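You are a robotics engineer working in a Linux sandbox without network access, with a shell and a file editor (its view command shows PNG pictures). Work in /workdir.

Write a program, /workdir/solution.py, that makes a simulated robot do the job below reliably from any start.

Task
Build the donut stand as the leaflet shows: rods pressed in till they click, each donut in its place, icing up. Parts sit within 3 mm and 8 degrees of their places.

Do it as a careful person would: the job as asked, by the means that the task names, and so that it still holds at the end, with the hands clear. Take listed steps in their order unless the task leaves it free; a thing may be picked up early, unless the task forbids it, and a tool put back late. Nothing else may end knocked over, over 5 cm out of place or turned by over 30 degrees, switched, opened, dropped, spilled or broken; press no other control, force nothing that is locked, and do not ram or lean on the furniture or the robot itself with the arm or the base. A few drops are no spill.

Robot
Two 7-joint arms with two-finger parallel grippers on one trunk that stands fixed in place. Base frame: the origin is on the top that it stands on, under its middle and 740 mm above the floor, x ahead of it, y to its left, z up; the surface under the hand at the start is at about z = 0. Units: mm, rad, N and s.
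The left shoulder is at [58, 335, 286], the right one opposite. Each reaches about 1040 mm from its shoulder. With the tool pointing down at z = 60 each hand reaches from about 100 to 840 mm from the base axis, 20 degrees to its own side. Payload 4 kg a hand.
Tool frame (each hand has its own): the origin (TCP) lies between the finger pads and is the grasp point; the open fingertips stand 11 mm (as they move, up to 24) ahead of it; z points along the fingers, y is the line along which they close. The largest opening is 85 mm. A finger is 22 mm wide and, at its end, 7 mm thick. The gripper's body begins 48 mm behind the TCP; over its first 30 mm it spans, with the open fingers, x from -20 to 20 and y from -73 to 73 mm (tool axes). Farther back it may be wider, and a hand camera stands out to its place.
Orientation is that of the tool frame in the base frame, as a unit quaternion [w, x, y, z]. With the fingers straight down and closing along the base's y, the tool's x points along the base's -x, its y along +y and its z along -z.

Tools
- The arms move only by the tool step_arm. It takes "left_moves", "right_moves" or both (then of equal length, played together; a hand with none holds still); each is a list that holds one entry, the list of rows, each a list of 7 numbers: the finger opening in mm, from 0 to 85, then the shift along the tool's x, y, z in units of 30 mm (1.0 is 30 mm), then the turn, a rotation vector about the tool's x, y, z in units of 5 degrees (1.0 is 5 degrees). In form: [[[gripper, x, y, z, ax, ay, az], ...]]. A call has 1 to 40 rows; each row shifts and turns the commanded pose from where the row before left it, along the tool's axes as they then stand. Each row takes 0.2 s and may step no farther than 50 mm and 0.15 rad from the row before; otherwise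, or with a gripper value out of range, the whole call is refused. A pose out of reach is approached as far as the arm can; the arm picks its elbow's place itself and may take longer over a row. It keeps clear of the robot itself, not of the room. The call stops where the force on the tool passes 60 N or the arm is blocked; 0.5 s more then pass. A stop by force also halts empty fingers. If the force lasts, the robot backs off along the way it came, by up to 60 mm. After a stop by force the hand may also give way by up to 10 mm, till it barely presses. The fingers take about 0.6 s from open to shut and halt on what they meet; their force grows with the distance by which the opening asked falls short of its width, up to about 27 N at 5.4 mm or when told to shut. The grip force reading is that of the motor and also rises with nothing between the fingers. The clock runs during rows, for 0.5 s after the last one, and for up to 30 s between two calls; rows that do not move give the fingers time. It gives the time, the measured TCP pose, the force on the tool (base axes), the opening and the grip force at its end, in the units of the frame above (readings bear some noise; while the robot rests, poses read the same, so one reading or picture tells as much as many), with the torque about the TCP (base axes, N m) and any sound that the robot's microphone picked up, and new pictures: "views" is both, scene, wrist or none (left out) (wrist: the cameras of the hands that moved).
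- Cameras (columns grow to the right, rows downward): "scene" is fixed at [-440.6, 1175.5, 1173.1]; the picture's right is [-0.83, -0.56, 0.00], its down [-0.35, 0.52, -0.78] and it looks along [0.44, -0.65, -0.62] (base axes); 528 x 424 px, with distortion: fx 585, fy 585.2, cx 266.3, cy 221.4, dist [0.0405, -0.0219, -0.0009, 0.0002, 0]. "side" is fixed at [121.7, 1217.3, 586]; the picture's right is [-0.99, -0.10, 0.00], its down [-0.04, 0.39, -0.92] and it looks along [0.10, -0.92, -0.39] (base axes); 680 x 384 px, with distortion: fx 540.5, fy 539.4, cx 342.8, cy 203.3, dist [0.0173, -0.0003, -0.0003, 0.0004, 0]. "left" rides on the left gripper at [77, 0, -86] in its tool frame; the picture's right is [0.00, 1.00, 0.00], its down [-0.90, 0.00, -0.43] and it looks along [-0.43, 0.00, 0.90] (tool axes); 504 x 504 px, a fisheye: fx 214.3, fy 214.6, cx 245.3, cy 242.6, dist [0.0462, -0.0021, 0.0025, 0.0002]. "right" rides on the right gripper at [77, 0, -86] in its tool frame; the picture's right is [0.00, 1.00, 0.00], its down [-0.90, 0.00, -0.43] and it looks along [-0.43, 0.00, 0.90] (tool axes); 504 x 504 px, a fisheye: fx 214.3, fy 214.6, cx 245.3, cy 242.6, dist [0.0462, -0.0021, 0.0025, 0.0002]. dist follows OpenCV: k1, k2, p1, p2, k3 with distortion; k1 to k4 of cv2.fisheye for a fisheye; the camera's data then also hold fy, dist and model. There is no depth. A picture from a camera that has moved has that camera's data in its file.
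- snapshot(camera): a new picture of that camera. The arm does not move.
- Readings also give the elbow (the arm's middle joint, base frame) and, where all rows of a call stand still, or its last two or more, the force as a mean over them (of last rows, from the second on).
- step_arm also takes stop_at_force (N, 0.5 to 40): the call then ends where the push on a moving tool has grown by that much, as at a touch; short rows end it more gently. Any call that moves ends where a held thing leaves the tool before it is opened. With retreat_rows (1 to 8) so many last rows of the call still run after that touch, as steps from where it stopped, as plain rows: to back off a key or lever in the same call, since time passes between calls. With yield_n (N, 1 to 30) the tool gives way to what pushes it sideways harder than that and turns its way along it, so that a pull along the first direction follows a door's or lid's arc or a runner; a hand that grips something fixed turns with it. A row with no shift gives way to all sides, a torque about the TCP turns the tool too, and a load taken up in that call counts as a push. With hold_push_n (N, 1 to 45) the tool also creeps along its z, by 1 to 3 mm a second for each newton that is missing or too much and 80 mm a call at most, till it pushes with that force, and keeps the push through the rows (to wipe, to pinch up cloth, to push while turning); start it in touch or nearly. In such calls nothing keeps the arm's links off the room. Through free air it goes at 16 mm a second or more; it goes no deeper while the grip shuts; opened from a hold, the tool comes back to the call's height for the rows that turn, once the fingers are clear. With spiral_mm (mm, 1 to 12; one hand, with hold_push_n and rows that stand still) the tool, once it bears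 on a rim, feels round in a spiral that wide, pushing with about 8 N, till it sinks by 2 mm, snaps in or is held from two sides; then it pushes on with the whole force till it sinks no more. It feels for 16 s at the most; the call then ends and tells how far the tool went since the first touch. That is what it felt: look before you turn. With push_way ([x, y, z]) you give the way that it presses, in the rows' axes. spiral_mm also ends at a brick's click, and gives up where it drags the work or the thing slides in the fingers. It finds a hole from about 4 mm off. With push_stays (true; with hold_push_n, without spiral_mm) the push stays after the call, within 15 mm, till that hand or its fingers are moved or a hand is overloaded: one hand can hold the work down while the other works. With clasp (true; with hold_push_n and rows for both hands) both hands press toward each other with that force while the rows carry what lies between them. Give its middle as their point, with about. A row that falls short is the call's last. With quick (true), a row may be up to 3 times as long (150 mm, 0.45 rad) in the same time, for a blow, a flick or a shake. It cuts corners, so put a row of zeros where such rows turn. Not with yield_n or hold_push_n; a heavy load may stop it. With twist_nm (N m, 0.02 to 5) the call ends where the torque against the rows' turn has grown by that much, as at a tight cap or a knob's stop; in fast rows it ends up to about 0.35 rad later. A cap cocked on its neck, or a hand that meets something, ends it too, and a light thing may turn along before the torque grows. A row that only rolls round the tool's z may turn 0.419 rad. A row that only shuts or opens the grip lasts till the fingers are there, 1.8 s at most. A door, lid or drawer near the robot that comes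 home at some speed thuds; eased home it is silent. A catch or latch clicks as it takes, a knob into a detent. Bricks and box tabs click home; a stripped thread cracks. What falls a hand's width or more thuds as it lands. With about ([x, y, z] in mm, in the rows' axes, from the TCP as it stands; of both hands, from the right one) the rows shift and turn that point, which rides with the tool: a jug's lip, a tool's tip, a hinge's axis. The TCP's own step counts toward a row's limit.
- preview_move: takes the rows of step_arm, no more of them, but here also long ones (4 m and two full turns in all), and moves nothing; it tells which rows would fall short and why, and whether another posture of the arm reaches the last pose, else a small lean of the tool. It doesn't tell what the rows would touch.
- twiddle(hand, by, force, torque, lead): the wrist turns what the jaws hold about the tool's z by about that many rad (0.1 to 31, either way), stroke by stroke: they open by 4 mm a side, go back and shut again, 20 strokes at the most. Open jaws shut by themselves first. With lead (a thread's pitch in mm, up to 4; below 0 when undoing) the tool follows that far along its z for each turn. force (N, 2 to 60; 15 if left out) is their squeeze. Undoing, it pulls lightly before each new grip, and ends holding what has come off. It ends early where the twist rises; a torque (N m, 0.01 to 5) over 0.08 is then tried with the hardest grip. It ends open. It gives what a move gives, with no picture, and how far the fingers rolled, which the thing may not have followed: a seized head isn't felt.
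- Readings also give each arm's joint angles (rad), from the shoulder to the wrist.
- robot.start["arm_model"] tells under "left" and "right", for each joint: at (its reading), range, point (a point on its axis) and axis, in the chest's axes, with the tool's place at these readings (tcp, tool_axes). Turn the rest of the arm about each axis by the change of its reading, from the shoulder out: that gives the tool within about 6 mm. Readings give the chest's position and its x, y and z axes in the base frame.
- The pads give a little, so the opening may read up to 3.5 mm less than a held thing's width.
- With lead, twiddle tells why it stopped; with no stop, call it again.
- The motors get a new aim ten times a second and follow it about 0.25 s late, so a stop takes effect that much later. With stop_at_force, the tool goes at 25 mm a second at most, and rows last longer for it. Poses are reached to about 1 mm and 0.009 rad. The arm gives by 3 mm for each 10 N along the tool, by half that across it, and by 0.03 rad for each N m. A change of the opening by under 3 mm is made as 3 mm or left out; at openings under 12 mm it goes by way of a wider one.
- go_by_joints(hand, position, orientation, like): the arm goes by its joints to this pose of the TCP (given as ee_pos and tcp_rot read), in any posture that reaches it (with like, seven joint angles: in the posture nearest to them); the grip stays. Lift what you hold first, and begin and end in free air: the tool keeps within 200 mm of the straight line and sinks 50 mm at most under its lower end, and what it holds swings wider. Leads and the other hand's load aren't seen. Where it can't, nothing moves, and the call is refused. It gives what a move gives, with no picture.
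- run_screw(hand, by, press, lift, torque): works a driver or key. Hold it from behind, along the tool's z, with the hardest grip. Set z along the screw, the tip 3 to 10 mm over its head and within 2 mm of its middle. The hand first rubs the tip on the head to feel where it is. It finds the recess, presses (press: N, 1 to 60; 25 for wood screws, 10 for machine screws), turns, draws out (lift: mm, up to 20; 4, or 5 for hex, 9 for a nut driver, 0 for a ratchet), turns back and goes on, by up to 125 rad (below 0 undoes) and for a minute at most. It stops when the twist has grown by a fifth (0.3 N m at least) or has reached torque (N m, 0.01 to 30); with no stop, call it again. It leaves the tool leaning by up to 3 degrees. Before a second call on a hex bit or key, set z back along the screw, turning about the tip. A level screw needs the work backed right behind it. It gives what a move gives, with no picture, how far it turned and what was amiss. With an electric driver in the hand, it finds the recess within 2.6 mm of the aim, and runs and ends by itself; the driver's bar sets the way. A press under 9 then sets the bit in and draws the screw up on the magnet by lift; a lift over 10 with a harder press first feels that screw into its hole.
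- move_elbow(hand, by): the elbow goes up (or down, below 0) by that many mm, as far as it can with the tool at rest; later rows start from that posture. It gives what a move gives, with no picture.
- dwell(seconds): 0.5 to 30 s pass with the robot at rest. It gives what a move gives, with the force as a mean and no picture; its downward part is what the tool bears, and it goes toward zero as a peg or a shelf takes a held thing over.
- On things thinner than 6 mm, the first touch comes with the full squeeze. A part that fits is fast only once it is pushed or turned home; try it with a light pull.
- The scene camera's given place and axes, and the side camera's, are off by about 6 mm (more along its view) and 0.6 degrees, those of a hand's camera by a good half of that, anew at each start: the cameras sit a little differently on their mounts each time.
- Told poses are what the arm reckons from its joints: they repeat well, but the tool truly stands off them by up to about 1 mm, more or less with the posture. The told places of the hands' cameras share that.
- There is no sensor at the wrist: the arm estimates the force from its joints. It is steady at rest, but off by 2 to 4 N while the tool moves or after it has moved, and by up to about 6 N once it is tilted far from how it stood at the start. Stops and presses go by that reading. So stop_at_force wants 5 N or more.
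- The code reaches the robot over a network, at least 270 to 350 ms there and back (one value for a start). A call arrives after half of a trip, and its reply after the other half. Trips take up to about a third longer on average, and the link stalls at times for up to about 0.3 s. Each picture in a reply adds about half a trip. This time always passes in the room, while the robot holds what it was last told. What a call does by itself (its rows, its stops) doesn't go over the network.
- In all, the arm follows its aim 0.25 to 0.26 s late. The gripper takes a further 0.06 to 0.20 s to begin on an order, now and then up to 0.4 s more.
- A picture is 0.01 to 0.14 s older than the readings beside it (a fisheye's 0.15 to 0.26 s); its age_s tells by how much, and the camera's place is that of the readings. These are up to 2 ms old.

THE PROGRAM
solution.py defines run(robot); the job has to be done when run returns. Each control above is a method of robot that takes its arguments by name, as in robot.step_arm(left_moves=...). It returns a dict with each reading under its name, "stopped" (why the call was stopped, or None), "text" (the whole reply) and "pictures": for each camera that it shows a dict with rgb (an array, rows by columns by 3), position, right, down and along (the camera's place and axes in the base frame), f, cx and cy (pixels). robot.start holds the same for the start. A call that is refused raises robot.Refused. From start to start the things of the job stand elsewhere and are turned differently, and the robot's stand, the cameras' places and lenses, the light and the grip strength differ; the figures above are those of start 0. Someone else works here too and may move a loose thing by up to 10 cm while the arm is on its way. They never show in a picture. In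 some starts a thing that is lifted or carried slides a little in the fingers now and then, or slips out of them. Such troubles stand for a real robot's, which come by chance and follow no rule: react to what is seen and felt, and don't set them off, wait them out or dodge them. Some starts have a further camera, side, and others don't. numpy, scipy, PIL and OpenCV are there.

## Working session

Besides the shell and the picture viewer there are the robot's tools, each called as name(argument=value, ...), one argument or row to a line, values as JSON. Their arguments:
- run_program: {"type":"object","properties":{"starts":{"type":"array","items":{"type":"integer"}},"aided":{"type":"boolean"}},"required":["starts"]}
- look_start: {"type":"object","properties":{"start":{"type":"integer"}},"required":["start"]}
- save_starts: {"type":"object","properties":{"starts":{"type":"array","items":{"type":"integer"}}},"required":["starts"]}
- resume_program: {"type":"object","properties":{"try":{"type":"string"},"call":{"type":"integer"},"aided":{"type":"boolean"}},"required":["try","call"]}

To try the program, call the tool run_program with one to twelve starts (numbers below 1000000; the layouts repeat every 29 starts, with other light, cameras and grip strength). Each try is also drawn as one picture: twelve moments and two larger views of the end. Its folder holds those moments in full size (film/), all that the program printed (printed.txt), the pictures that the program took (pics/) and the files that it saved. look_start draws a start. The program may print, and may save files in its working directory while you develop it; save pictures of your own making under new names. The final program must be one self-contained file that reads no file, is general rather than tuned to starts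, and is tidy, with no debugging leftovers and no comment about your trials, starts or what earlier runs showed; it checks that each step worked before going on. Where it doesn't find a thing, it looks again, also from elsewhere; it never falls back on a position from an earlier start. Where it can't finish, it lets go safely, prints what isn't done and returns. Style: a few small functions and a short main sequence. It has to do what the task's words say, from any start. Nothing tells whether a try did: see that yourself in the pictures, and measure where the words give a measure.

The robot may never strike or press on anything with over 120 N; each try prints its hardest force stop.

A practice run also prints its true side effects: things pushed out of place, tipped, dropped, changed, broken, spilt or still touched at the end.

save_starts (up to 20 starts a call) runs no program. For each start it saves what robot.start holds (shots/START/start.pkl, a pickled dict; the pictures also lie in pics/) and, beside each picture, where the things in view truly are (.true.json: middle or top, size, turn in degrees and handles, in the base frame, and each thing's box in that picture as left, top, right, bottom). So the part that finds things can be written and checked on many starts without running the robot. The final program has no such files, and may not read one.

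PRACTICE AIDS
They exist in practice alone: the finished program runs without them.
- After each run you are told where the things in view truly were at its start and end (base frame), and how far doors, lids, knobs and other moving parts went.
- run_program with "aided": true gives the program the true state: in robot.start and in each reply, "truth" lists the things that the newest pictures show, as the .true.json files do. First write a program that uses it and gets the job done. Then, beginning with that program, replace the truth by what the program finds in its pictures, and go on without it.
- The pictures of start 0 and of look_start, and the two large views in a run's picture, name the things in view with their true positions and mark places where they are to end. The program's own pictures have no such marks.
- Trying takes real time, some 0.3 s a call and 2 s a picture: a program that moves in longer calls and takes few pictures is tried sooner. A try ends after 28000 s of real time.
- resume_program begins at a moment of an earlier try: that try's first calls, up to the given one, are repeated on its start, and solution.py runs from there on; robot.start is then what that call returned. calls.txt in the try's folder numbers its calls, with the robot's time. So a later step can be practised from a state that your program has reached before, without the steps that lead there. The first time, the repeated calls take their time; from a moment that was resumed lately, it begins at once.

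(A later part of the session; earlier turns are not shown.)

```bash
cd /workdir && cat build.sh && wc -l src/*.py && cat exp_force.py && tail -5 solution.py
```

```text
#!/bin/bash
# ./build.sh [final] | [RUN STEP [COUNT]]
cd /workdir
if [ "$1" = final ]; then cat src/p[0-9]*.py | grep -v '^ *note(' | sed -e :a -e '/^\n*$/{$d;N;ba' -e '}' > solution.py; exit; fi
cat src/p[0-9]*.py > solution.py
python3 - "$@" >> solution.py <<'P'
import sys,pickle,glob
a=sys.argv[1:]; R=None; C=0
if a and a[0]!='-':
    d=glob.glob(f'/workdir/runs/{a[0]}*')[0]; R=pickle.load(open(d+'/states.pkl','rb'))[int(a[1])]
    L=open(d+'/log.txt').read().split('\n'); T=[l.split()[1] for l in L if l.startswith(f'#{R[0]} ')][0]
    print('resume',d,'log call',R[0],T,[l for l in open(d+'/calls.txt').read().split('\n') if l and abs(float(l.split()[1])-float(T[1:]))<0.6],file=sys.stderr)
if len(a)>2: C=int(a[2])
if len(a)>3: R=(int(a[3]),R[1],a[4])
print(f'RESUME={R!r}\nCOUNT={C}')
P
cat src/dbg.py >> solution.py
python3 -m py_compile solution.py
   67 src/dbg.py
  121 src/p1_model.py
  240 src/p2_arm.py
   56 src/p3_picture.py
  118 src/p4_find.py
  141 src/p5_edges.py
   74 src/p5b_fallen.py
  118 src/p6_plan.py
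  174 src/p7_job.py
  307 src/p8_hand.py
  209 src/p9_main.py
 1625 total

_carry=carry; _DROPPED=set()
def carry(b,goal,grasp):
    part=b.load.part; arm=b.load.arm
    if part.name in FORCE and part.name not in _DROPPED:
        _DROPPED.add(part.name); rng=np.random.default_rng(int(abs(b.base[0]*1000))+len(_DROPPED))
        s=rng.uniform(0.0,0.9); spot=np.array([*(arm.aim[:2]*(1-s)+s*goal.foot[:2]+rng.uniform(-40,40,2)*s),arm.aim[2]+5])
        arm.glide(spot,spin(rng.uniform(-70,70)*s)*arm.facing*Rot.from_euler('xy',rng.normal(0,5,2),degrees=True))
        arm.grip(arm.width+8); b.load=None; note('FORCED',arm.point)
        raise Slipped('forced drop')
    return _carry(b,goal,grasp)
_ms=measure_stray
def measure_stray(b,name,spot):
    r=_ms(b,name,spot); note('TRUE',str([(t['centre'],t['yaw'],t['tilt']) for t in _S['truth'] or [] if name in t['name']])); return r
    return _carry(b,goal,grasp)
_ms=measure_stray
def measure_stray(b,name,spot):
    r=_ms(b,name,spot); note('TRUE',str([(t['centre'],t['yaw'],t['tilt']) for t in _S['truth'] or [] if name in t['name']])); return r
FORCE=('rose','horseshoe','trophy','sign')
```

```bash
cd /workdir && cat src/p1_model.py src/p2_arm.py
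```

```text
"""Builds the donut stand: rods, discs, donuts, finials and sign, in the leaflet's order."""
import collections
import functools
import itertools
from dataclasses import dataclass

import cv2
import numpy as np
from scipy.optimize import least_squares
from scipy.spatial.transform import Rotation as Rot

# ---------------------------------------------------------------- the kit (mm, degrees)

UP = np.array([0.0, 0.0, 1.0])
BASE_TOP, RACK_TOP, TRAY_TOP = 24.0, 20.0, 5.0
BUSHES = {'left': (-95, 16), 'middle': (0, 16), 'right': (95, 16)}
SLOT = (0, -51.1)
SEAT = 8.0
CAP_DEPTH, FIGURE_LEAN = 13.0, 9.5

# name: kind, width, height, place in the rack
KIT = {
    'short rod': ('rod', 8, 100, (-70, 64, 4)),
    'medium rod': ('rod', 8, 126, (0, 64, 4)),
    'long rod': ('rod', 8, 152, (70, 64, 4)),
    'horseshoe': ('finial', 23, 65, (-70, -70, RACK_TOP)),
    'trophy': ('finial', 23, 65, (0, -70, RACK_TOP)),
    'rose': ('finial', 23, 65, (70, -70, RACK_TOP)),
    'sign': ('sign', 72, 37, (0, -120, 4)),
    'disc': ('disc', 56, 11, None),
    'chocolate': ('donut', 54, 26, None),
    'strawberry': ('donut', 54, 26, None),
    'vanilla': ('donut', 54, 26, None),
    'dough': ('donut', 54, 26, None),  # any donut that lies icing down
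}
STEPS = [
    ('medium rod', 'left'), ('long rod', 'middle'), ('short rod', 'right'),
    ('disc', 'left'), ('disc', 'middle'), ('disc', 'right'),
    ('strawberry', 'left'), ('chocolate', 'middle'), ('vanilla', 'right'),
    ('vanilla', 'left'), ('strawberry', 'middle'), ('chocolate', 'right'),
    ('chocolate', 'left'), ('vanilla', 'middle'), ('strawberry', 'middle'),
    ('rose', 'right'), ('horseshoe', 'left'), ('trophy', 'middle'),
    ('sign', 'slot'),
]


class Trouble(Exception):
    """A step did not go as it should."""


class Slipped(Trouble):
    """The load has left the fingers."""


class Part:
    """A part of the kit; foot is the middle of its underside, axis the way from there to its top."""

    def __init__(self, name, foot, yaw=0.0, axis=UP, racked=False):
        self.name, self.foot, self.yaw, self.axis, self.racked = name, foot, yaw, axis, racked
        self.kind, self.width, self.height, self.home = KIT[name]
        self.is_ring, self.lying = self.kind in ('disc', 'donut'), axis[2] < 0.75

    def along(self, share):
        return self.foot + share * self.height * self.axis

    def axes(self, heading):
        """Its own axes, turned about its z by the heading."""
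        tilt = np.arccos(self.axis[2]) * spin(bearing_of(self.axis)).apply([0, 1, 0])
        return Rot.from_rotvec(tilt) * spin(self.yaw + heading)

    def blocks(self):
        """Upright rounded boxes round it: x, y, yaw, half length, half width, radius, top."""
        if self.axis[2] < 1:
            top = max(self.foot[2], self.along(1)[2]) + 4
            return [(*self.along(0.5)[:2], bearing_of(self.axis), apart(self.foot, self.along(0.5)), 0, self.width / 2, top)]
        x, y, z = self.foot
        if self.kind == 'sign':
            return [(x, y, self.yaw, 36, 3, 0, z + self.height)]
        if self.kind == 'finial':
            return [(x, y, 0, 0, 0, 11.5, z + 22), (x, y, self.yaw, 21, 7, 0, z + self.height)]
        if self.kind == 'donut':
            return [(x, y, 0, 0, 0, 27, z + 19), (x, y, 0, 0, 0, 21, z + self.height)]
        return [(x, y, 0, 0, 0, self.width / 2, z + self.height)]

    def shells(self):
        """Point sets whose convex hulls hold it."""
        for x, y, yaw, length, width, radius, top in self.blocks():
            rim = circle(radius + 2, 12) + np.sign(circle(1, 12)) * [length, width, 0]
            yield at((x, y, yaw), [*(rim + self.foot[2] * UP), *(rim + top * UP)])


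def spin(yaw):
    return Rot.from_euler('z', yaw, degrees=True)


def at(frame, points):
    """Points given in a frame (x, y, yaw) on the table, in the robot's base frame."""
    return spin(frame[2]).apply(np.array(points, float)) + [frame[0], frame[1], 0]


def within(frame, points):
    """The reverse of at."""
    return spin(-frame[2]).apply(points - np.array([frame[0], frame[1], 0]))


def circle(radius, count=24):
    return radius * spin((np.arange(count)[:, None] + 0.5) * 360 / count).apply([1, 0, 0])


def bearing_of(way):
    return np.degrees(np.arctan2(way[1], way[0]))


def unit(v):
    return v / np.linalg.norm(v, axis=-1, keepdims=True)


def apart(a, b):
    return float(np.hypot(a[0] - b[0], a[1] - b[1]))


# ---------------------------------------------------------------- arms

SIGN = {'left': 1, 'right': -1}
UPPER_ARM, FOREARM, WRIST_TO_TCP = 421.0, 314.0, 309.5
TOUCH, CREEP = 6.0, 1.2  # the force that counts as a touch, and the stride in which one is felt for


def attitude(yaw, pitch=0.0):
    """Fingers down, the camera facing along yaw; a pitch below 0 brings the camera on top."""
    return Rot.from_euler('ZY', [yaw, -pitch], degrees=True) * Rot.from_quat([0, 1, 0, 0])


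def heading_of(turn):
    return bearing_of(turn.apply([0, 1, 0])) - 90


def posture(side, point, turn, swivel=0.0):
    """Joint angles for a tool pose, the elbow swivelled from on top, and their room to their ends."""
    def zyz(m):
        return np.arctan2(m[1, 2], m[0, 2]), np.arccos(np.clip(m[2, 2], -1, 1)), np.arctan2(m[2, 1], -m[2, 0])

    s = SIGN[side]
    wrist = point - WRIST_TO_TCP * turn.apply(UP) - [60, 330 * s, 286]
    span, bearing = np.linalg.norm(wrist), np.arctan2(wrist[1], wrist[0])
    elbow = np.arccos(np.clip((span ** 2 - UPPER_ARM ** 2 - FOREARM ** 2) / (2 * UPPER_ARM * FOREARM), -1, 1))
    lift = np.arccos(wrist[2] / span) - np.arcsin(min(1, FOREARM * np.sin(elbow) / span))
    upper = Rot.from_rotvec(swivel * wrist / span) * Rot.from_euler('ZY', [bearing, lift])
    a, b, c = zyz(upper.as_matrix()) if swivel else (bearing, lift, 0.0)
    if abs(c) > np.pi / 2:
        a, b, c = a - np.pi * np.sign(a), -b, c - np.pi * np.sign(c)
    roll, flex, twist = zyz(((upper * Rot.from_euler('y', elbow)).inv() * turn * spin(180)).as_matrix())
    room = min((span - 247) / 80, (728 - span) / 60, 2.0 - flex, flex - 0.3, 2.5 - abs(roll),
               2.85 - abs(twist), 2.0 - abs(bearing), (np.hypot(*wrist[:2]) - 150) / 100)
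    return [-s * a, b, s * c, elbow, s * roll, flex, s * twist], room


def fingertip(opening):
    """How far the fingertips stand ahead of the TCP."""
    return np.interp(opening, [0, 25, 55, 72, 85], [24, 23.5, 20, 15.5, 11])


def box(x0, x1, y0, y1, z0, z1):
    """Points on a box's surface."""
    ticks = [np.linspace(a, b, int((b - a) / 7) + 2) for a, b in ((x0, x1), (y0, y1), (z0, z1))]
    grid = np.stack(np.meshgrid(*ticks), -1).reshape(-1, 3)
    return grid[((grid == grid.min(0)) | (grid == grid.max(0))).any(1)]


def gripper(opening):
    """The gripper's pieces, as points in the tool frame."""
    half, tip = opening / 2, fingertip(opening)
    knee, root = np.array([0, half + 30, tip - 40]), np.array([0, 66, -68])
    outer = np.vstack([box(-14, 14, -14, 0, -3, 0) + p for p in np.linspace(knee, root, 8)])
    inner = np.vstack([box(-19, 19, 0, 10, -3, 0) + p for p in np.linspace([0, half + 3, tip - 38], [0, 12, -70], 8)])
    finger = [box(-11, 11, half, half + 9, tip - 37, tip), outer, inner]
    return finger + [p * [1, -1, 1] for p in finger] + [box(-20, 20, -36, 36, -78, -48),
                                                        box(-32, 32, -42, 42, -100, -78)]


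@functools.cache
def hull(opening):
    """Points all over the hand, its camera and the wrist, in the tool frame."""
    wrist = [circle(38 if z > -150 else 48, 30) + z * UP for z in range(-100, -330, -10)]
    return np.vstack([*gripper(opening), *wrist, box(-56, -30, -22, 22, -120, -80), box(66, 97, -14, 14, -112, -80),
                      box(38, 70, -10, 10, -122, -102), box(35, 85, -45, 45, -165, -135)])


def clearance(points, blocks):
    """The least distance of the points from the blocks."""
    blocks = np.array(blocks, float)
    blocks = blocks[np.hypot(*(blocks[:, :2] - points[0, :2]).T) - blocks[:, 3:6].sum(1) < 330]
    x, y, yaw, length, width, radius, top = blocks.T[..., None]
    dx, dy, c, s = points[:, 0] - x, points[:, 1] - y, np.cos(np.radians(yaw)), np.sin(np.radians(yaw))
    beside = np.hypot(np.maximum(abs(dx * c + dy * s) - length, 0), np.maximum(abs(dy * c - dx * s) - width, 0))
    return np.maximum(beside - radius, points[:, 2] - top).min(initial=100)


def best_posture(side, points, turn):
    """The posture at the first point that keeps most room at all of them, and that room."""
    best = None, -np.inf
    for swivel in (0.0, 0.45, -0.45):
        found = [posture(side, point, turn, swivel) for point in points]
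        room = min(0.45, *(r for _, r in found)) - 0.1 * abs(swivel)
        if room > best[1]:
            best = found[0][0], room
        if room > 0.35:
            break
    return best


def aloft(side, point, turn, height):
    """The point raised to travel height, and drawn toward the shoulder if it is far out."""
    high = np.array([point[0], point[1], max(height, point[2])])
    wrist = high - WRIST_TO_TCP * turn.apply(UP) - [60, 330 * SIGN[side], 286]
    excess = np.hypot(*wrist[:2]) - np.sqrt(650 ** 2 - wrist[2] ** 2)
    return high - max(0, excess) * unit(wrist * [1, 1, 0])


class Arm:
    """One arm: its last readings, the pose that it was last told, and its camera's mounting error."""

    def __init__(self, robot, side):
        self.robot, self.side, self.clicks, self.load = robot, side, 0, None
        self.read(robot.start)
        self.aim, self.facing, self.opening = self.point, self.turn, 85.0
        self.mounting = np.zeros(6)

    def read(self, reply):
        w, x, y, z = reply[f'{self.side}_tcp_rot']
        self.point, self.turn = np.array(reply[f'{self.side}_ee_pos'], float), Rot.from_quat([x, y, z, w])
        self.width, self.squeeze = reply[f'{self.side}_gripper_width'], reply[f'{self.side}_finger_force']
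        self.force = np.array(reply[f'{self.side}_wrist_force'], float)
        self.clicks += any(line.startswith('heard') and 'snap' in line for line in reply['text'].splitlines())

    def rest(self):
        """Waits a moment; gives the grip force."""
        self.read(self.robot.dwell(seconds=0.8))
        return self.squeeze

    def holds(self):
        """Whether the fingers bear on something; a doubtful reading is taken again at rest."""
        return (self.squeeze > 0.4 or any(self.rest() > 0.4 for _ in range(3))) and self.width > 3

    def settle(self, reply, point, turn):
        """Notes where a call toward a pose has left the hand, and that its load is still there; gives any stop."""
        self.read(reply)
        way, stop = point - self.aim, reply['stopped'] or 'out of reach' * ('out of reach' in reply['text'])
        if "row's line" in stop:
            point = self.aim + way * np.clip((self.point - self.aim) @ way / (way @ way), 0, 1)
        elif stop:
            point, turn = self.point, self.turn
        self.aim, self.facing = point, turn
        if self.load and not self.load.is_there():
            self.load = None
            raise Slipped('it slipped out of the fingers')
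        return stop

    def moves(self, rows):
        return {f'{self.side}_moves': [[[float(v) for v in (self.opening, *row)] for row in rows]]}

    def step(self, rows, point, turn, **feel):
        try:
            return self.settle(self.robot.step_arm(**self.moves(rows), **feel), point, turn)
        except self.robot.Refused as refusal:
            raise Trouble(f'a move was refused ({refusal})') from refusal

    def move(self, point, stride=40, **feel):
        """Goes straight to the point; tells whether it got there, rather than to a touch that was asked for."""
        for _ in range(4):
            way = self.facing.inv().apply(point - self.aim)
            count = int(np.clip(np.ceil(np.linalg.norm(way) / stride), 1, 40))
            stop = self.step([[*way / count / 30, 0, 0, 0]] * count, point, self.facing, **feel)
            if 'left the tool' not in stop:
                break
        if stop and "row's line" not in stop:
            raise Trouble(f'the {self.side} hand did not get to {point.round()} ({stop})')
        return not stop

    def face(self, turn):
        """Turns the tool a little, on the spot."""
        way = (self.facing.inv() * turn).as_rotvec(degrees=True)
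        count = int(np.linalg.norm(way) / 8) + 1
        self.step([[0, 0, 0, *way / count / 5]] * count, self.aim, turn)

    def sink(self, by):
        """Goes straight down, creeping at the end; tells whether it got there, rather than to a touch."""
        end = self.aim - by * UP
        return ((by < 20 or self.move(end + 8 * UP, 10, stop_at_force=TOUCH))
                and self.move(end, CREEP, stop_at_force=TOUCH))

    def grip(self, *openings):
        """Moves the fingers through the openings in turn."""
        self.opening, self.load = openings[-1], None
        rows = [[float(opening)] + [0.0] * 6 for opening in (*openings, self.opening, self.opening)]
        self.settle(self.robot.step_arm(**{f'{self.side}_moves': [rows]}), self.aim, self.facing)

    def swing(self, point, turn, onward=(), choosy=True):
        """Goes through free air by the joints, into a posture that also suits the onward points."""
        x, y, z, w = turn.as_quat().tolist()
        wish = {'like': [float(q) for q in best_posture(self.side, [point, *onward], turn)[0]]} if choosy else {}
        try:
            reply = self.robot.go_by_joints(hand=self.side, position=point.tolist(), orientation=[w, x, y, z], **wish)
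        except self.robot.Refused:
            return False
        return not self.settle(reply, point, turn)

    def rows_through(self, poses):
        """The rows that lead through the poses, or none if the arm would fall short of one."""
        rows = [[*r.inv().apply(q - p) / 30, *(r.inv() * t).as_rotvec(True) / 5]
                for (p, r), (q, t) in itertools.pairwise([(self.aim, self.facing), *poses])]
        fine = len(rows) <= 40 and 'every row is in reach' in self.robot.preview_move(**self.moves(rows))['text']
        return rows if fine else []

    def reaches(self, points):
        way = [point for start, end in itertools.pairwise([self.aim, *points])
               for point in np.linspace(start, end, int(np.linalg.norm(end - start) / 30) + 2)[1:]]
        return not way or bool(self.rows_through([(point, self.facing) for point in way]))

    def path(self, point, turn, yaw):
        """Poses a row apart on the straight way to a pose, the hand turning about the vertical by yaw."""
        lean = ((spin(yaw) * self.facing).inv() * turn).as_rotvec(degrees=True)
        count = int(max(np.linalg.norm(point - self.aim) / 45, (abs(yaw) + np.linalg.norm(lean)) / 8.4)) + 1
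        return [(self.aim + s * (point - self.aim), spin(s * yaw) * self.facing * Rot.from_rotvec(s * lean, True))
                for s in np.linspace(0, 1, count + 1)[1:]]

    def glide(self, point, turn, onward=()):
        """Goes straight through free air, turning the way round that winds the wrist least if the arm can."""
        short = (heading_of(turn) - heading_of(self.facing) + 180) % 360 - 180
        paths = [self.path(point, turn, yaw) for yaw in (short, short - np.copysign(360, short))]
        for poses in sorted(paths, key=lambda poses: max(abs(posture(self.side, *pose)[0][6]) for pose in poses)):
            if rows := self.rows_through(poses + [(p, turn) for p in onward]):
                return not self.step(rows[:len(poses)], point, turn)
        return False

    def jump(self, point, turn, onward=()):
        """Gets to a pose from which the onward points are in reach, if need be by a detour; tells whether it did."""
        front = np.array([420.0, 280.0 * SIGN[self.side], 380.0]), attitude(180)
        ways = self.swing, self.glide, self.swing, self.glide, functools.partial(self.swing, choosy=False)
        for attempt, go in enumerate(ways):
            if attempt > 1 and not self.swing(*front):
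                self.glide(*front)
            if go(point, turn, onward) and self.reaches(onward):
                return True
        return False

    def rise(self):
        """Goes up to where the hand is above everything."""
        if self.aim[2] < 220:
            self.move(np.array([*self.aim[:2], 220]))
        self.move(aloft(self.side, self.aim, self.facing, 290))

    def park(self):
        spot = np.array([150.0, 820.0 * SIGN[self.side], 350.0])
        if np.linalg.norm(self.point - spot) > 20:
            self.jump(spot, attitude(-110 * SIGN[self.side]))

    def look(self):
        return Picture(self.robot.snapshot(camera=self.side)['pictures'][self.side], self)
```

run_program(
  starts=[106,107,108,109],
  aided=true,
)

```text
start 106: the program ran to its end; ended at 2349 s after 1104 calls; force stops 0; side effects: none; picture: runs/048_start106/film.png
truly, at the start (base frame, mm): marble base middle [221.0, -9.0, 12.0], turned 53.0 degrees; oak disc middle [358.0, -239.0, 26.0], turned -92.0 degrees; strawberry ring donut middle [320.0, 364.0, 18.0], turned -129.0 degrees; vanilla ring donut middle [399.0, 364.0, 18.0], turned -82.0 degrees; chocolate ring donut middle [241.0, 364.0, 18.0], turned -35.0 degrees; horseshoe finial middle [288.0, -242.0, 52.0], turned -92.0 degrees; oak disc middle [356.0, -314.0, 26.0], turned -92.0 degrees; chocolate ring donut middle [241.0, 285.0, 18.0], turned 153.0 degrees; strawberry ring donut middle [320.0, 285.0, 18.0], turned -160.0 degrees; vanilla ring donut middle [399.0, 285.0, 18.0], turned -113.0 degrees; strawberry ring donut middle [320.0, 206.0, 18.0], turned -66.0 degrees; trophy finial middle [286.0, -312.0, 51.0], turned -92.0 degrees; oak disc middle [354.0, -389.0, 26.0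], turned -92.0 degrees; vanilla ring donut middle [399.0, 206.0, 18.0], turned 122.0 degrees; chocolate ring donut middle [241.0, 206.0, 18.0], turned 169.0 degrees; rose finial middle [284.0, -382.0, 51.0], turned -92.0 degrees
truly, at the end (base frame, mm): marble base middle [221.0, -9.0, 12.0], turned 53.0 degrees; oak disc middle [151.0, -75.0, 30.0], turned -150.0 degrees; strawberry ring donut middle [150.0, -77.0, 48.0], turned -76.0 degrees; vanilla ring donut middle [208.0, 2.0, 100.0], turned 49.0 degrees; chocolate ring donut middle [267.0, 78.0, 74.0], turned -2.0 degrees; horseshoe finial middle [453.0, 78.0, 8.0], turned 105.0 degrees; oak disc middle [208.0, 1.0, 29.0], turned 97.0 degrees; chocolate ring donut middle [150.0, -75.0, 100.0], turned 165.0 degrees; strawberry ring donut middle [209.0, 1.0, 126.0], turned -155.0 degrees; vanilla ring donut middle [150.0, -74.0, 74.0], turned 39.0 degrees; strawberry ring donut middle [209.0, 2.0, 74.0], turned 27.0 degrees; trophy finial middle [286.0, -312.0, 51.0], turned -92.0 degrees; oak disc middle [266.0, 77.0, 30.0], turned -140.0 degrees; vanilla ring donut middle [267.0, 78.0, 48.0], turned -66.0 degrees; chocolate ring donut middle [208.0, 1.0, 48.0], turned -178.0 degrees; rose finial middle [266.0, 77.0, 126.0], turned 52.0 degrees
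The strawberry (left): it slipped out of the fingers.
The rose (right): forced drop.
The rose (right): it is not to be seen, or no hand has room at it.
The rose (right): it is not to be seen, or no hand has room at it.
The rose (right): it is not to be seen, or no hand has room at it.
The rose (right): it is not to be seen, or no hand has room at it.
The rose (right): it is not to be seen, or no hand has room at it.
The rose (right): it is not to be seen, or no hand has room at it.
The horseshoe (left): forced drop.
The horseshoe (left): it is not to be seen, or no hand has room at it.
The horseshoe (left): it is not to be seen, or no hand has room at it.
The horseshoe (left): it did not stay standing.
The horseshoe (left): it is not to be seen, or no hand has room at it.
The horseshoe (left): it is not to be seen, or no hand has room at it.
The horseshoe (left): it is not to be seen, or no hand has room at it.
The horseshoe (left): it is not to be seen, or no hand has room at it.
Stopped: the horseshoe could not be built in. Not done: horseshoe (left), trophy (middle), sign (slot)

start 107: the program ran to its end; ended at 1644 s after 806 calls; force stops 0; side effects: none; picture: runs/048_start107/film.png
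truly, at the start (base frame, mm): marble base middle [324.0, -117.0, 12.0], turned -81.0 degrees; oak disc middle [342.0, -360.0, 26.0], turned -88.0 degrees; strawberry ring donut middle [308.0, 271.0, 18.0], turned -128.0 degrees; vanilla ring donut middle [387.0, 272.0, 18.0], turned -81.0 degrees; chocolate ring donut middle [229.0, 271.0, 18.0], turned -34.0 degrees; horseshoe finial middle [272.0, -367.0, 52.0], turned -88.0 degrees; oak disc middle [345.0, -435.0, 26.0], turned -88.0 degrees; chocolate ring donut middle [230.0, 192.0, 18.0], turned 154.0 degrees; strawberry ring donut middle [309.0, 192.0, 18.0], turned -159.0 degrees; vanilla ring donut middle [388.0, 193.0, 18.0], turned -112.0 degrees; strawberry ring donut middle [310.0, 113.0, 18.0], turned -65.0 degrees; trophy finial middle [275.0, -437.0, 51.0], turned -88.0 degrees; oak disc middle [347.0, -510.0, 26.0], turned -88.0 degrees; vanilla ring donut middle [389.0, 114.0, 18.0], turned 123.0 degrees; chocolate ring donut middle [231.0, 113.0, 18.0], turned 170.0 degrees; rose finial middle [277.0, -507.0, 51.0], turned -88.0 degrees
truly, at the end (base frame, mm): marble base middle [324.0, -117.0, 12.0], turned -81.0 degrees; oak disc middle [325.0, -20.0, 30.0], turned -26.0 degrees; strawberry ring donut middle [341.0, -115.0, 126.0], turned -128.0 degrees; vanilla ring donut middle [340.0, -115.0, 100.0], turned 37.0 degrees; chocolate ring donut middle [324.0, -18.0, 100.0], turned 124.0 degrees; horseshoe finial middle [272.0, -367.0, 52.0], turned -88.0 degrees; oak disc middle [340.0, -114.0, 29.0], turned -31.0 degrees; chocolate ring donut middle [356.0, -208.0, 74.0], turned -168.0 degrees; strawberry ring donut middle [341.0, -114.0, 74.0], turned -140.0 degrees; vanilla ring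 donut middle [326.0, -19.0, 74.0], turned -151.0 degrees; strawberry ring donut middle [325.0, -18.0, 48.0], turned -127.0 degrees; trophy finial middle [275.0, -437.0, 51.0], turned -88.0 degrees; oak disc middle [356.0, -207.0, 30.0], turned -169.0 degrees; vanilla ring donut middle [357.0, -209.0, 48.0], turned -140.0 degrees; chocolate ring donut middle [342.0, -114.0, 48.0], turned -30.0 degrees; rose finial middle [231.0, 269.0, 36.0], turned 13.0 degrees
The rose (right): forced drop.
The rose (right): it did not stay standing.
The rose (right): it is not to be seen, or no hand has room at it.
The rose (right): it is not to be seen, or no hand has room at it.
The rose (right): it is not to be seen, or no hand has room at it.
The rose (right): it is not to be seen, or no hand has room at it.
The rose (right): it is not to be seen, or no hand has room at it.
The rose (right): it is not to be seen, or no hand has room at it.
Stopped: the rose could not be built in. Not done: rose (right), horseshoe (left), trophy (middle), sign (slot)

start 108: the program ran to its end; ended at 1810 s after 898 calls; force stops 0; side effects: none; picture: runs/048_start108/film.png
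truly, at the start (base frame, mm): marble base middle [290.0, 43.0, 12.0], turned -89.0 degrees; oak disc middle [327.0, -200.0, 26.0], turned -109.0 degrees; strawberry ring donut middle [292.0, 425.0, 18.0], turned -131.0 degrees; vanilla ring donut middle [371.0, 421.0, 18.0], turned -84.0 degrees; chocolate ring donut middle [213.0, 428.0, 18.0], turned -37.0 degrees; horseshoe finial middle [259.0, -182.0, 52.0], turned -109.0 degrees; oak disc middle [303.0, -271.0, 26.0], turned -109.0 degrees; chocolate ring donut middle [210.0, 349.0, 18.0], turned 151.0 degrees; strawberry ring donut middle [289.0, 346.0, 18.0], turned -162.0 degrees; vanilla ring donut middle [368.0, 342.0, 18.0], turned -115.0 degrees; strawberry ring donut middle [286.0, 267.0, 18.0], turned -68.0 degrees; trophy finial middle [237.0, -248.0, 51.0], turned -109.0 degrees; oak disc middle [279.0, -342.0, 26.0], turned -109.0 degrees; vanilla ring donut middle [364.0, 263.0, 18.0], turned 120.0 degrees; chocolate ring donut middle [207.0, 270.0, 18.0], turned 167.0 degrees; rose finial middle [214.0, -315.0, 51.0], turned -109.0 degrees
truly, at the end (base frame, mm): marble base middle [259.0, 41.0, 12.0], turned -88.0 degrees; oak disc middle [272.0, 136.0, 30.0], turned -133.0 degrees; strawberry ring donut middle [276.0, 40.0, 126.0], turned -60.0 degrees; vanilla ring donut middle [274.0, 40.0, 100.0], turned -151.0 degrees; chocolate ring donut middle [272.0, 135.0, 100.0], turned -24.0 degrees; horseshoe finial middle [259.0, -182.0, 52.0], turned -109.0 degrees; oak disc middle [277.0, -54.0, 30.0], turned 83.0 degrees; chocolate ring donut middle [276.0, 40.0, 48.0], turned 124.0 degrees; strawberry ring donut middle [273.0, 136.0, 48.0], turned 168.0 degrees; vanilla ring donut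 middle [278.0, -55.0, 48.0], turned 176.0 degrees; strawberry ring donut middle [273.0, 41.0, 74.0], turned 145.0 degrees; trophy finial middle [237.0, -248.0, 51.0], turned -109.0 degrees; oak disc middle [274.0, 42.0, 29.0], turned 107.0 degrees; vanilla ring donut middle [273.0, 136.0, 74.0], turned 110.0 degrees; chocolate ring donut middle [276.0, -53.0, 74.0], turned -23.0 degrees; rose finial middle [139.0, -88.0, 10.0], turned 58.0 degrees
The short rod (right): it does not go in.
The rose (right): forced drop.
The rose (right): it is not to be seen, or no hand has room at it.
The rose (right): it is not to be seen, or no hand has room at it.
The rose (right): it is not to be seen, or no hand has room at it.
The rose (right): it is not to be seen, or no hand has room at it.
The rose (right): it is not to be seen, or no hand has room at it.
The rose (right): it is not to be seen, or no hand has room at it.
The rose (right): it is not to be seen, or no hand has room at it.
Stopped: the rose could not be built in. Not done: rose (right), horseshoe (left), trophy (middle), sign (slot)

start 109: the program ran to its end; ended at 1705 s after 798 calls; force stops 0; side effects: none; picture: runs/048_start109/film.png
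truly, at the start (base frame, mm): marble base middle [245.0, 35.0, 12.0], turned -20.0 degrees; oak disc middle [311.0, -171.0, 26.0], turned -107.0 degrees; strawberry ring donut middle [290.0, 404.0, 18.0], turned -134.0 degrees; vanilla ring donut middle [369.0, 397.0, 18.0], turned -87.0 degrees; chocolate ring donut middle [212.0, 410.0, 18.0], turned -40.0 degrees; horseshoe finial middle [243.0, -155.0, 52.0], turned -107.0 degrees; oak disc middle [289.0, -242.0, 26.0], turned -107.0 degrees; chocolate ring donut middle [205.0, 332.0, 18.0], turned 148.0 degrees; strawberry ring donut middle [284.0, 325.0, 18.0], turned -165.0 degrees; vanilla ring donut middle [362.0, 318.0, 18.0], turned -118.0 degrees; strawberry ring donut middle [277.0, 246.0, 18.0], turned -71.0 degrees; trophy finial middle [222.0, -222.0, 51.0], turned -107.0 degrees; oak disc middle [266.0, -314.0, 26.0], turned -107.0 degrees; vanilla ring donut middle [356.0, 240.0, 18.0], turned 117.0 degrees; chocolate ring donut middle [198.0, 253.0, 18.0], turned 164.0 degrees; rose finial middle [201.0, -289.0, 51.0], turned -107.0 degrees
truly, at the end (base frame, mm): marble base middle [245.0, 35.0, 12.0], turned -20.0 degrees; oak disc middle [339.0, 18.0, 30.0], turned -101.0 degrees; strawberry ring donut middle [250.0, 51.0, 126.0], turned -94.0 degrees; vanilla ring donut middle [251.0, 51.0, 100.0], turned -22.0 degrees; chocolate ring donut middle [160.0, 82.0, 100.0], turned -140.0 degrees; horseshoe finial middle [242.0, -155.0, 52.0], turned -107.0 degrees; oak disc middle [250.0, 50.0, 29.0], turned 176.0 degrees; chocolate ring donut middle [342.0, 19.0, 74.0], turned -127.0 degrees; strawberry ring donut middle [249.0, 50.0, 74.0], turned 176.0 degrees; vanilla ring donut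 middle [161.0, 84.0, 74.0], turned 65.0 degrees; strawberry ring donut middle [163.0, 82.0, 48.0], turned -12.0 degrees; trophy finial middle [222.0, -222.0, 51.0], turned -104.0 degrees; oak disc middle [160.0, 83.0, 30.0], turned -5.0 degrees; vanilla ring donut middle [340.0, 17.0, 48.0], turned 177.0 degrees; chocolate ring donut middle [251.0, 50.0, 48.0], turned -17.0 degrees; rose finial middle [191.0, -228.0, 51.0], turned -179.0 degrees
The rose (right): forced drop.
The rose (right): no hand gets above it.
The rose (right): no hand gets above it.
The rose (right): no hand gets above it.
The rose (right): no hand gets above it.
The rose (right): no hand gets above it.
The rose (right): no hand gets above it.
The rose (right): no hand gets above it.
Stopped: the rose could not be built in. Not done: rose (right), horseshoe (left), trophy (middle), sign (slot)
```

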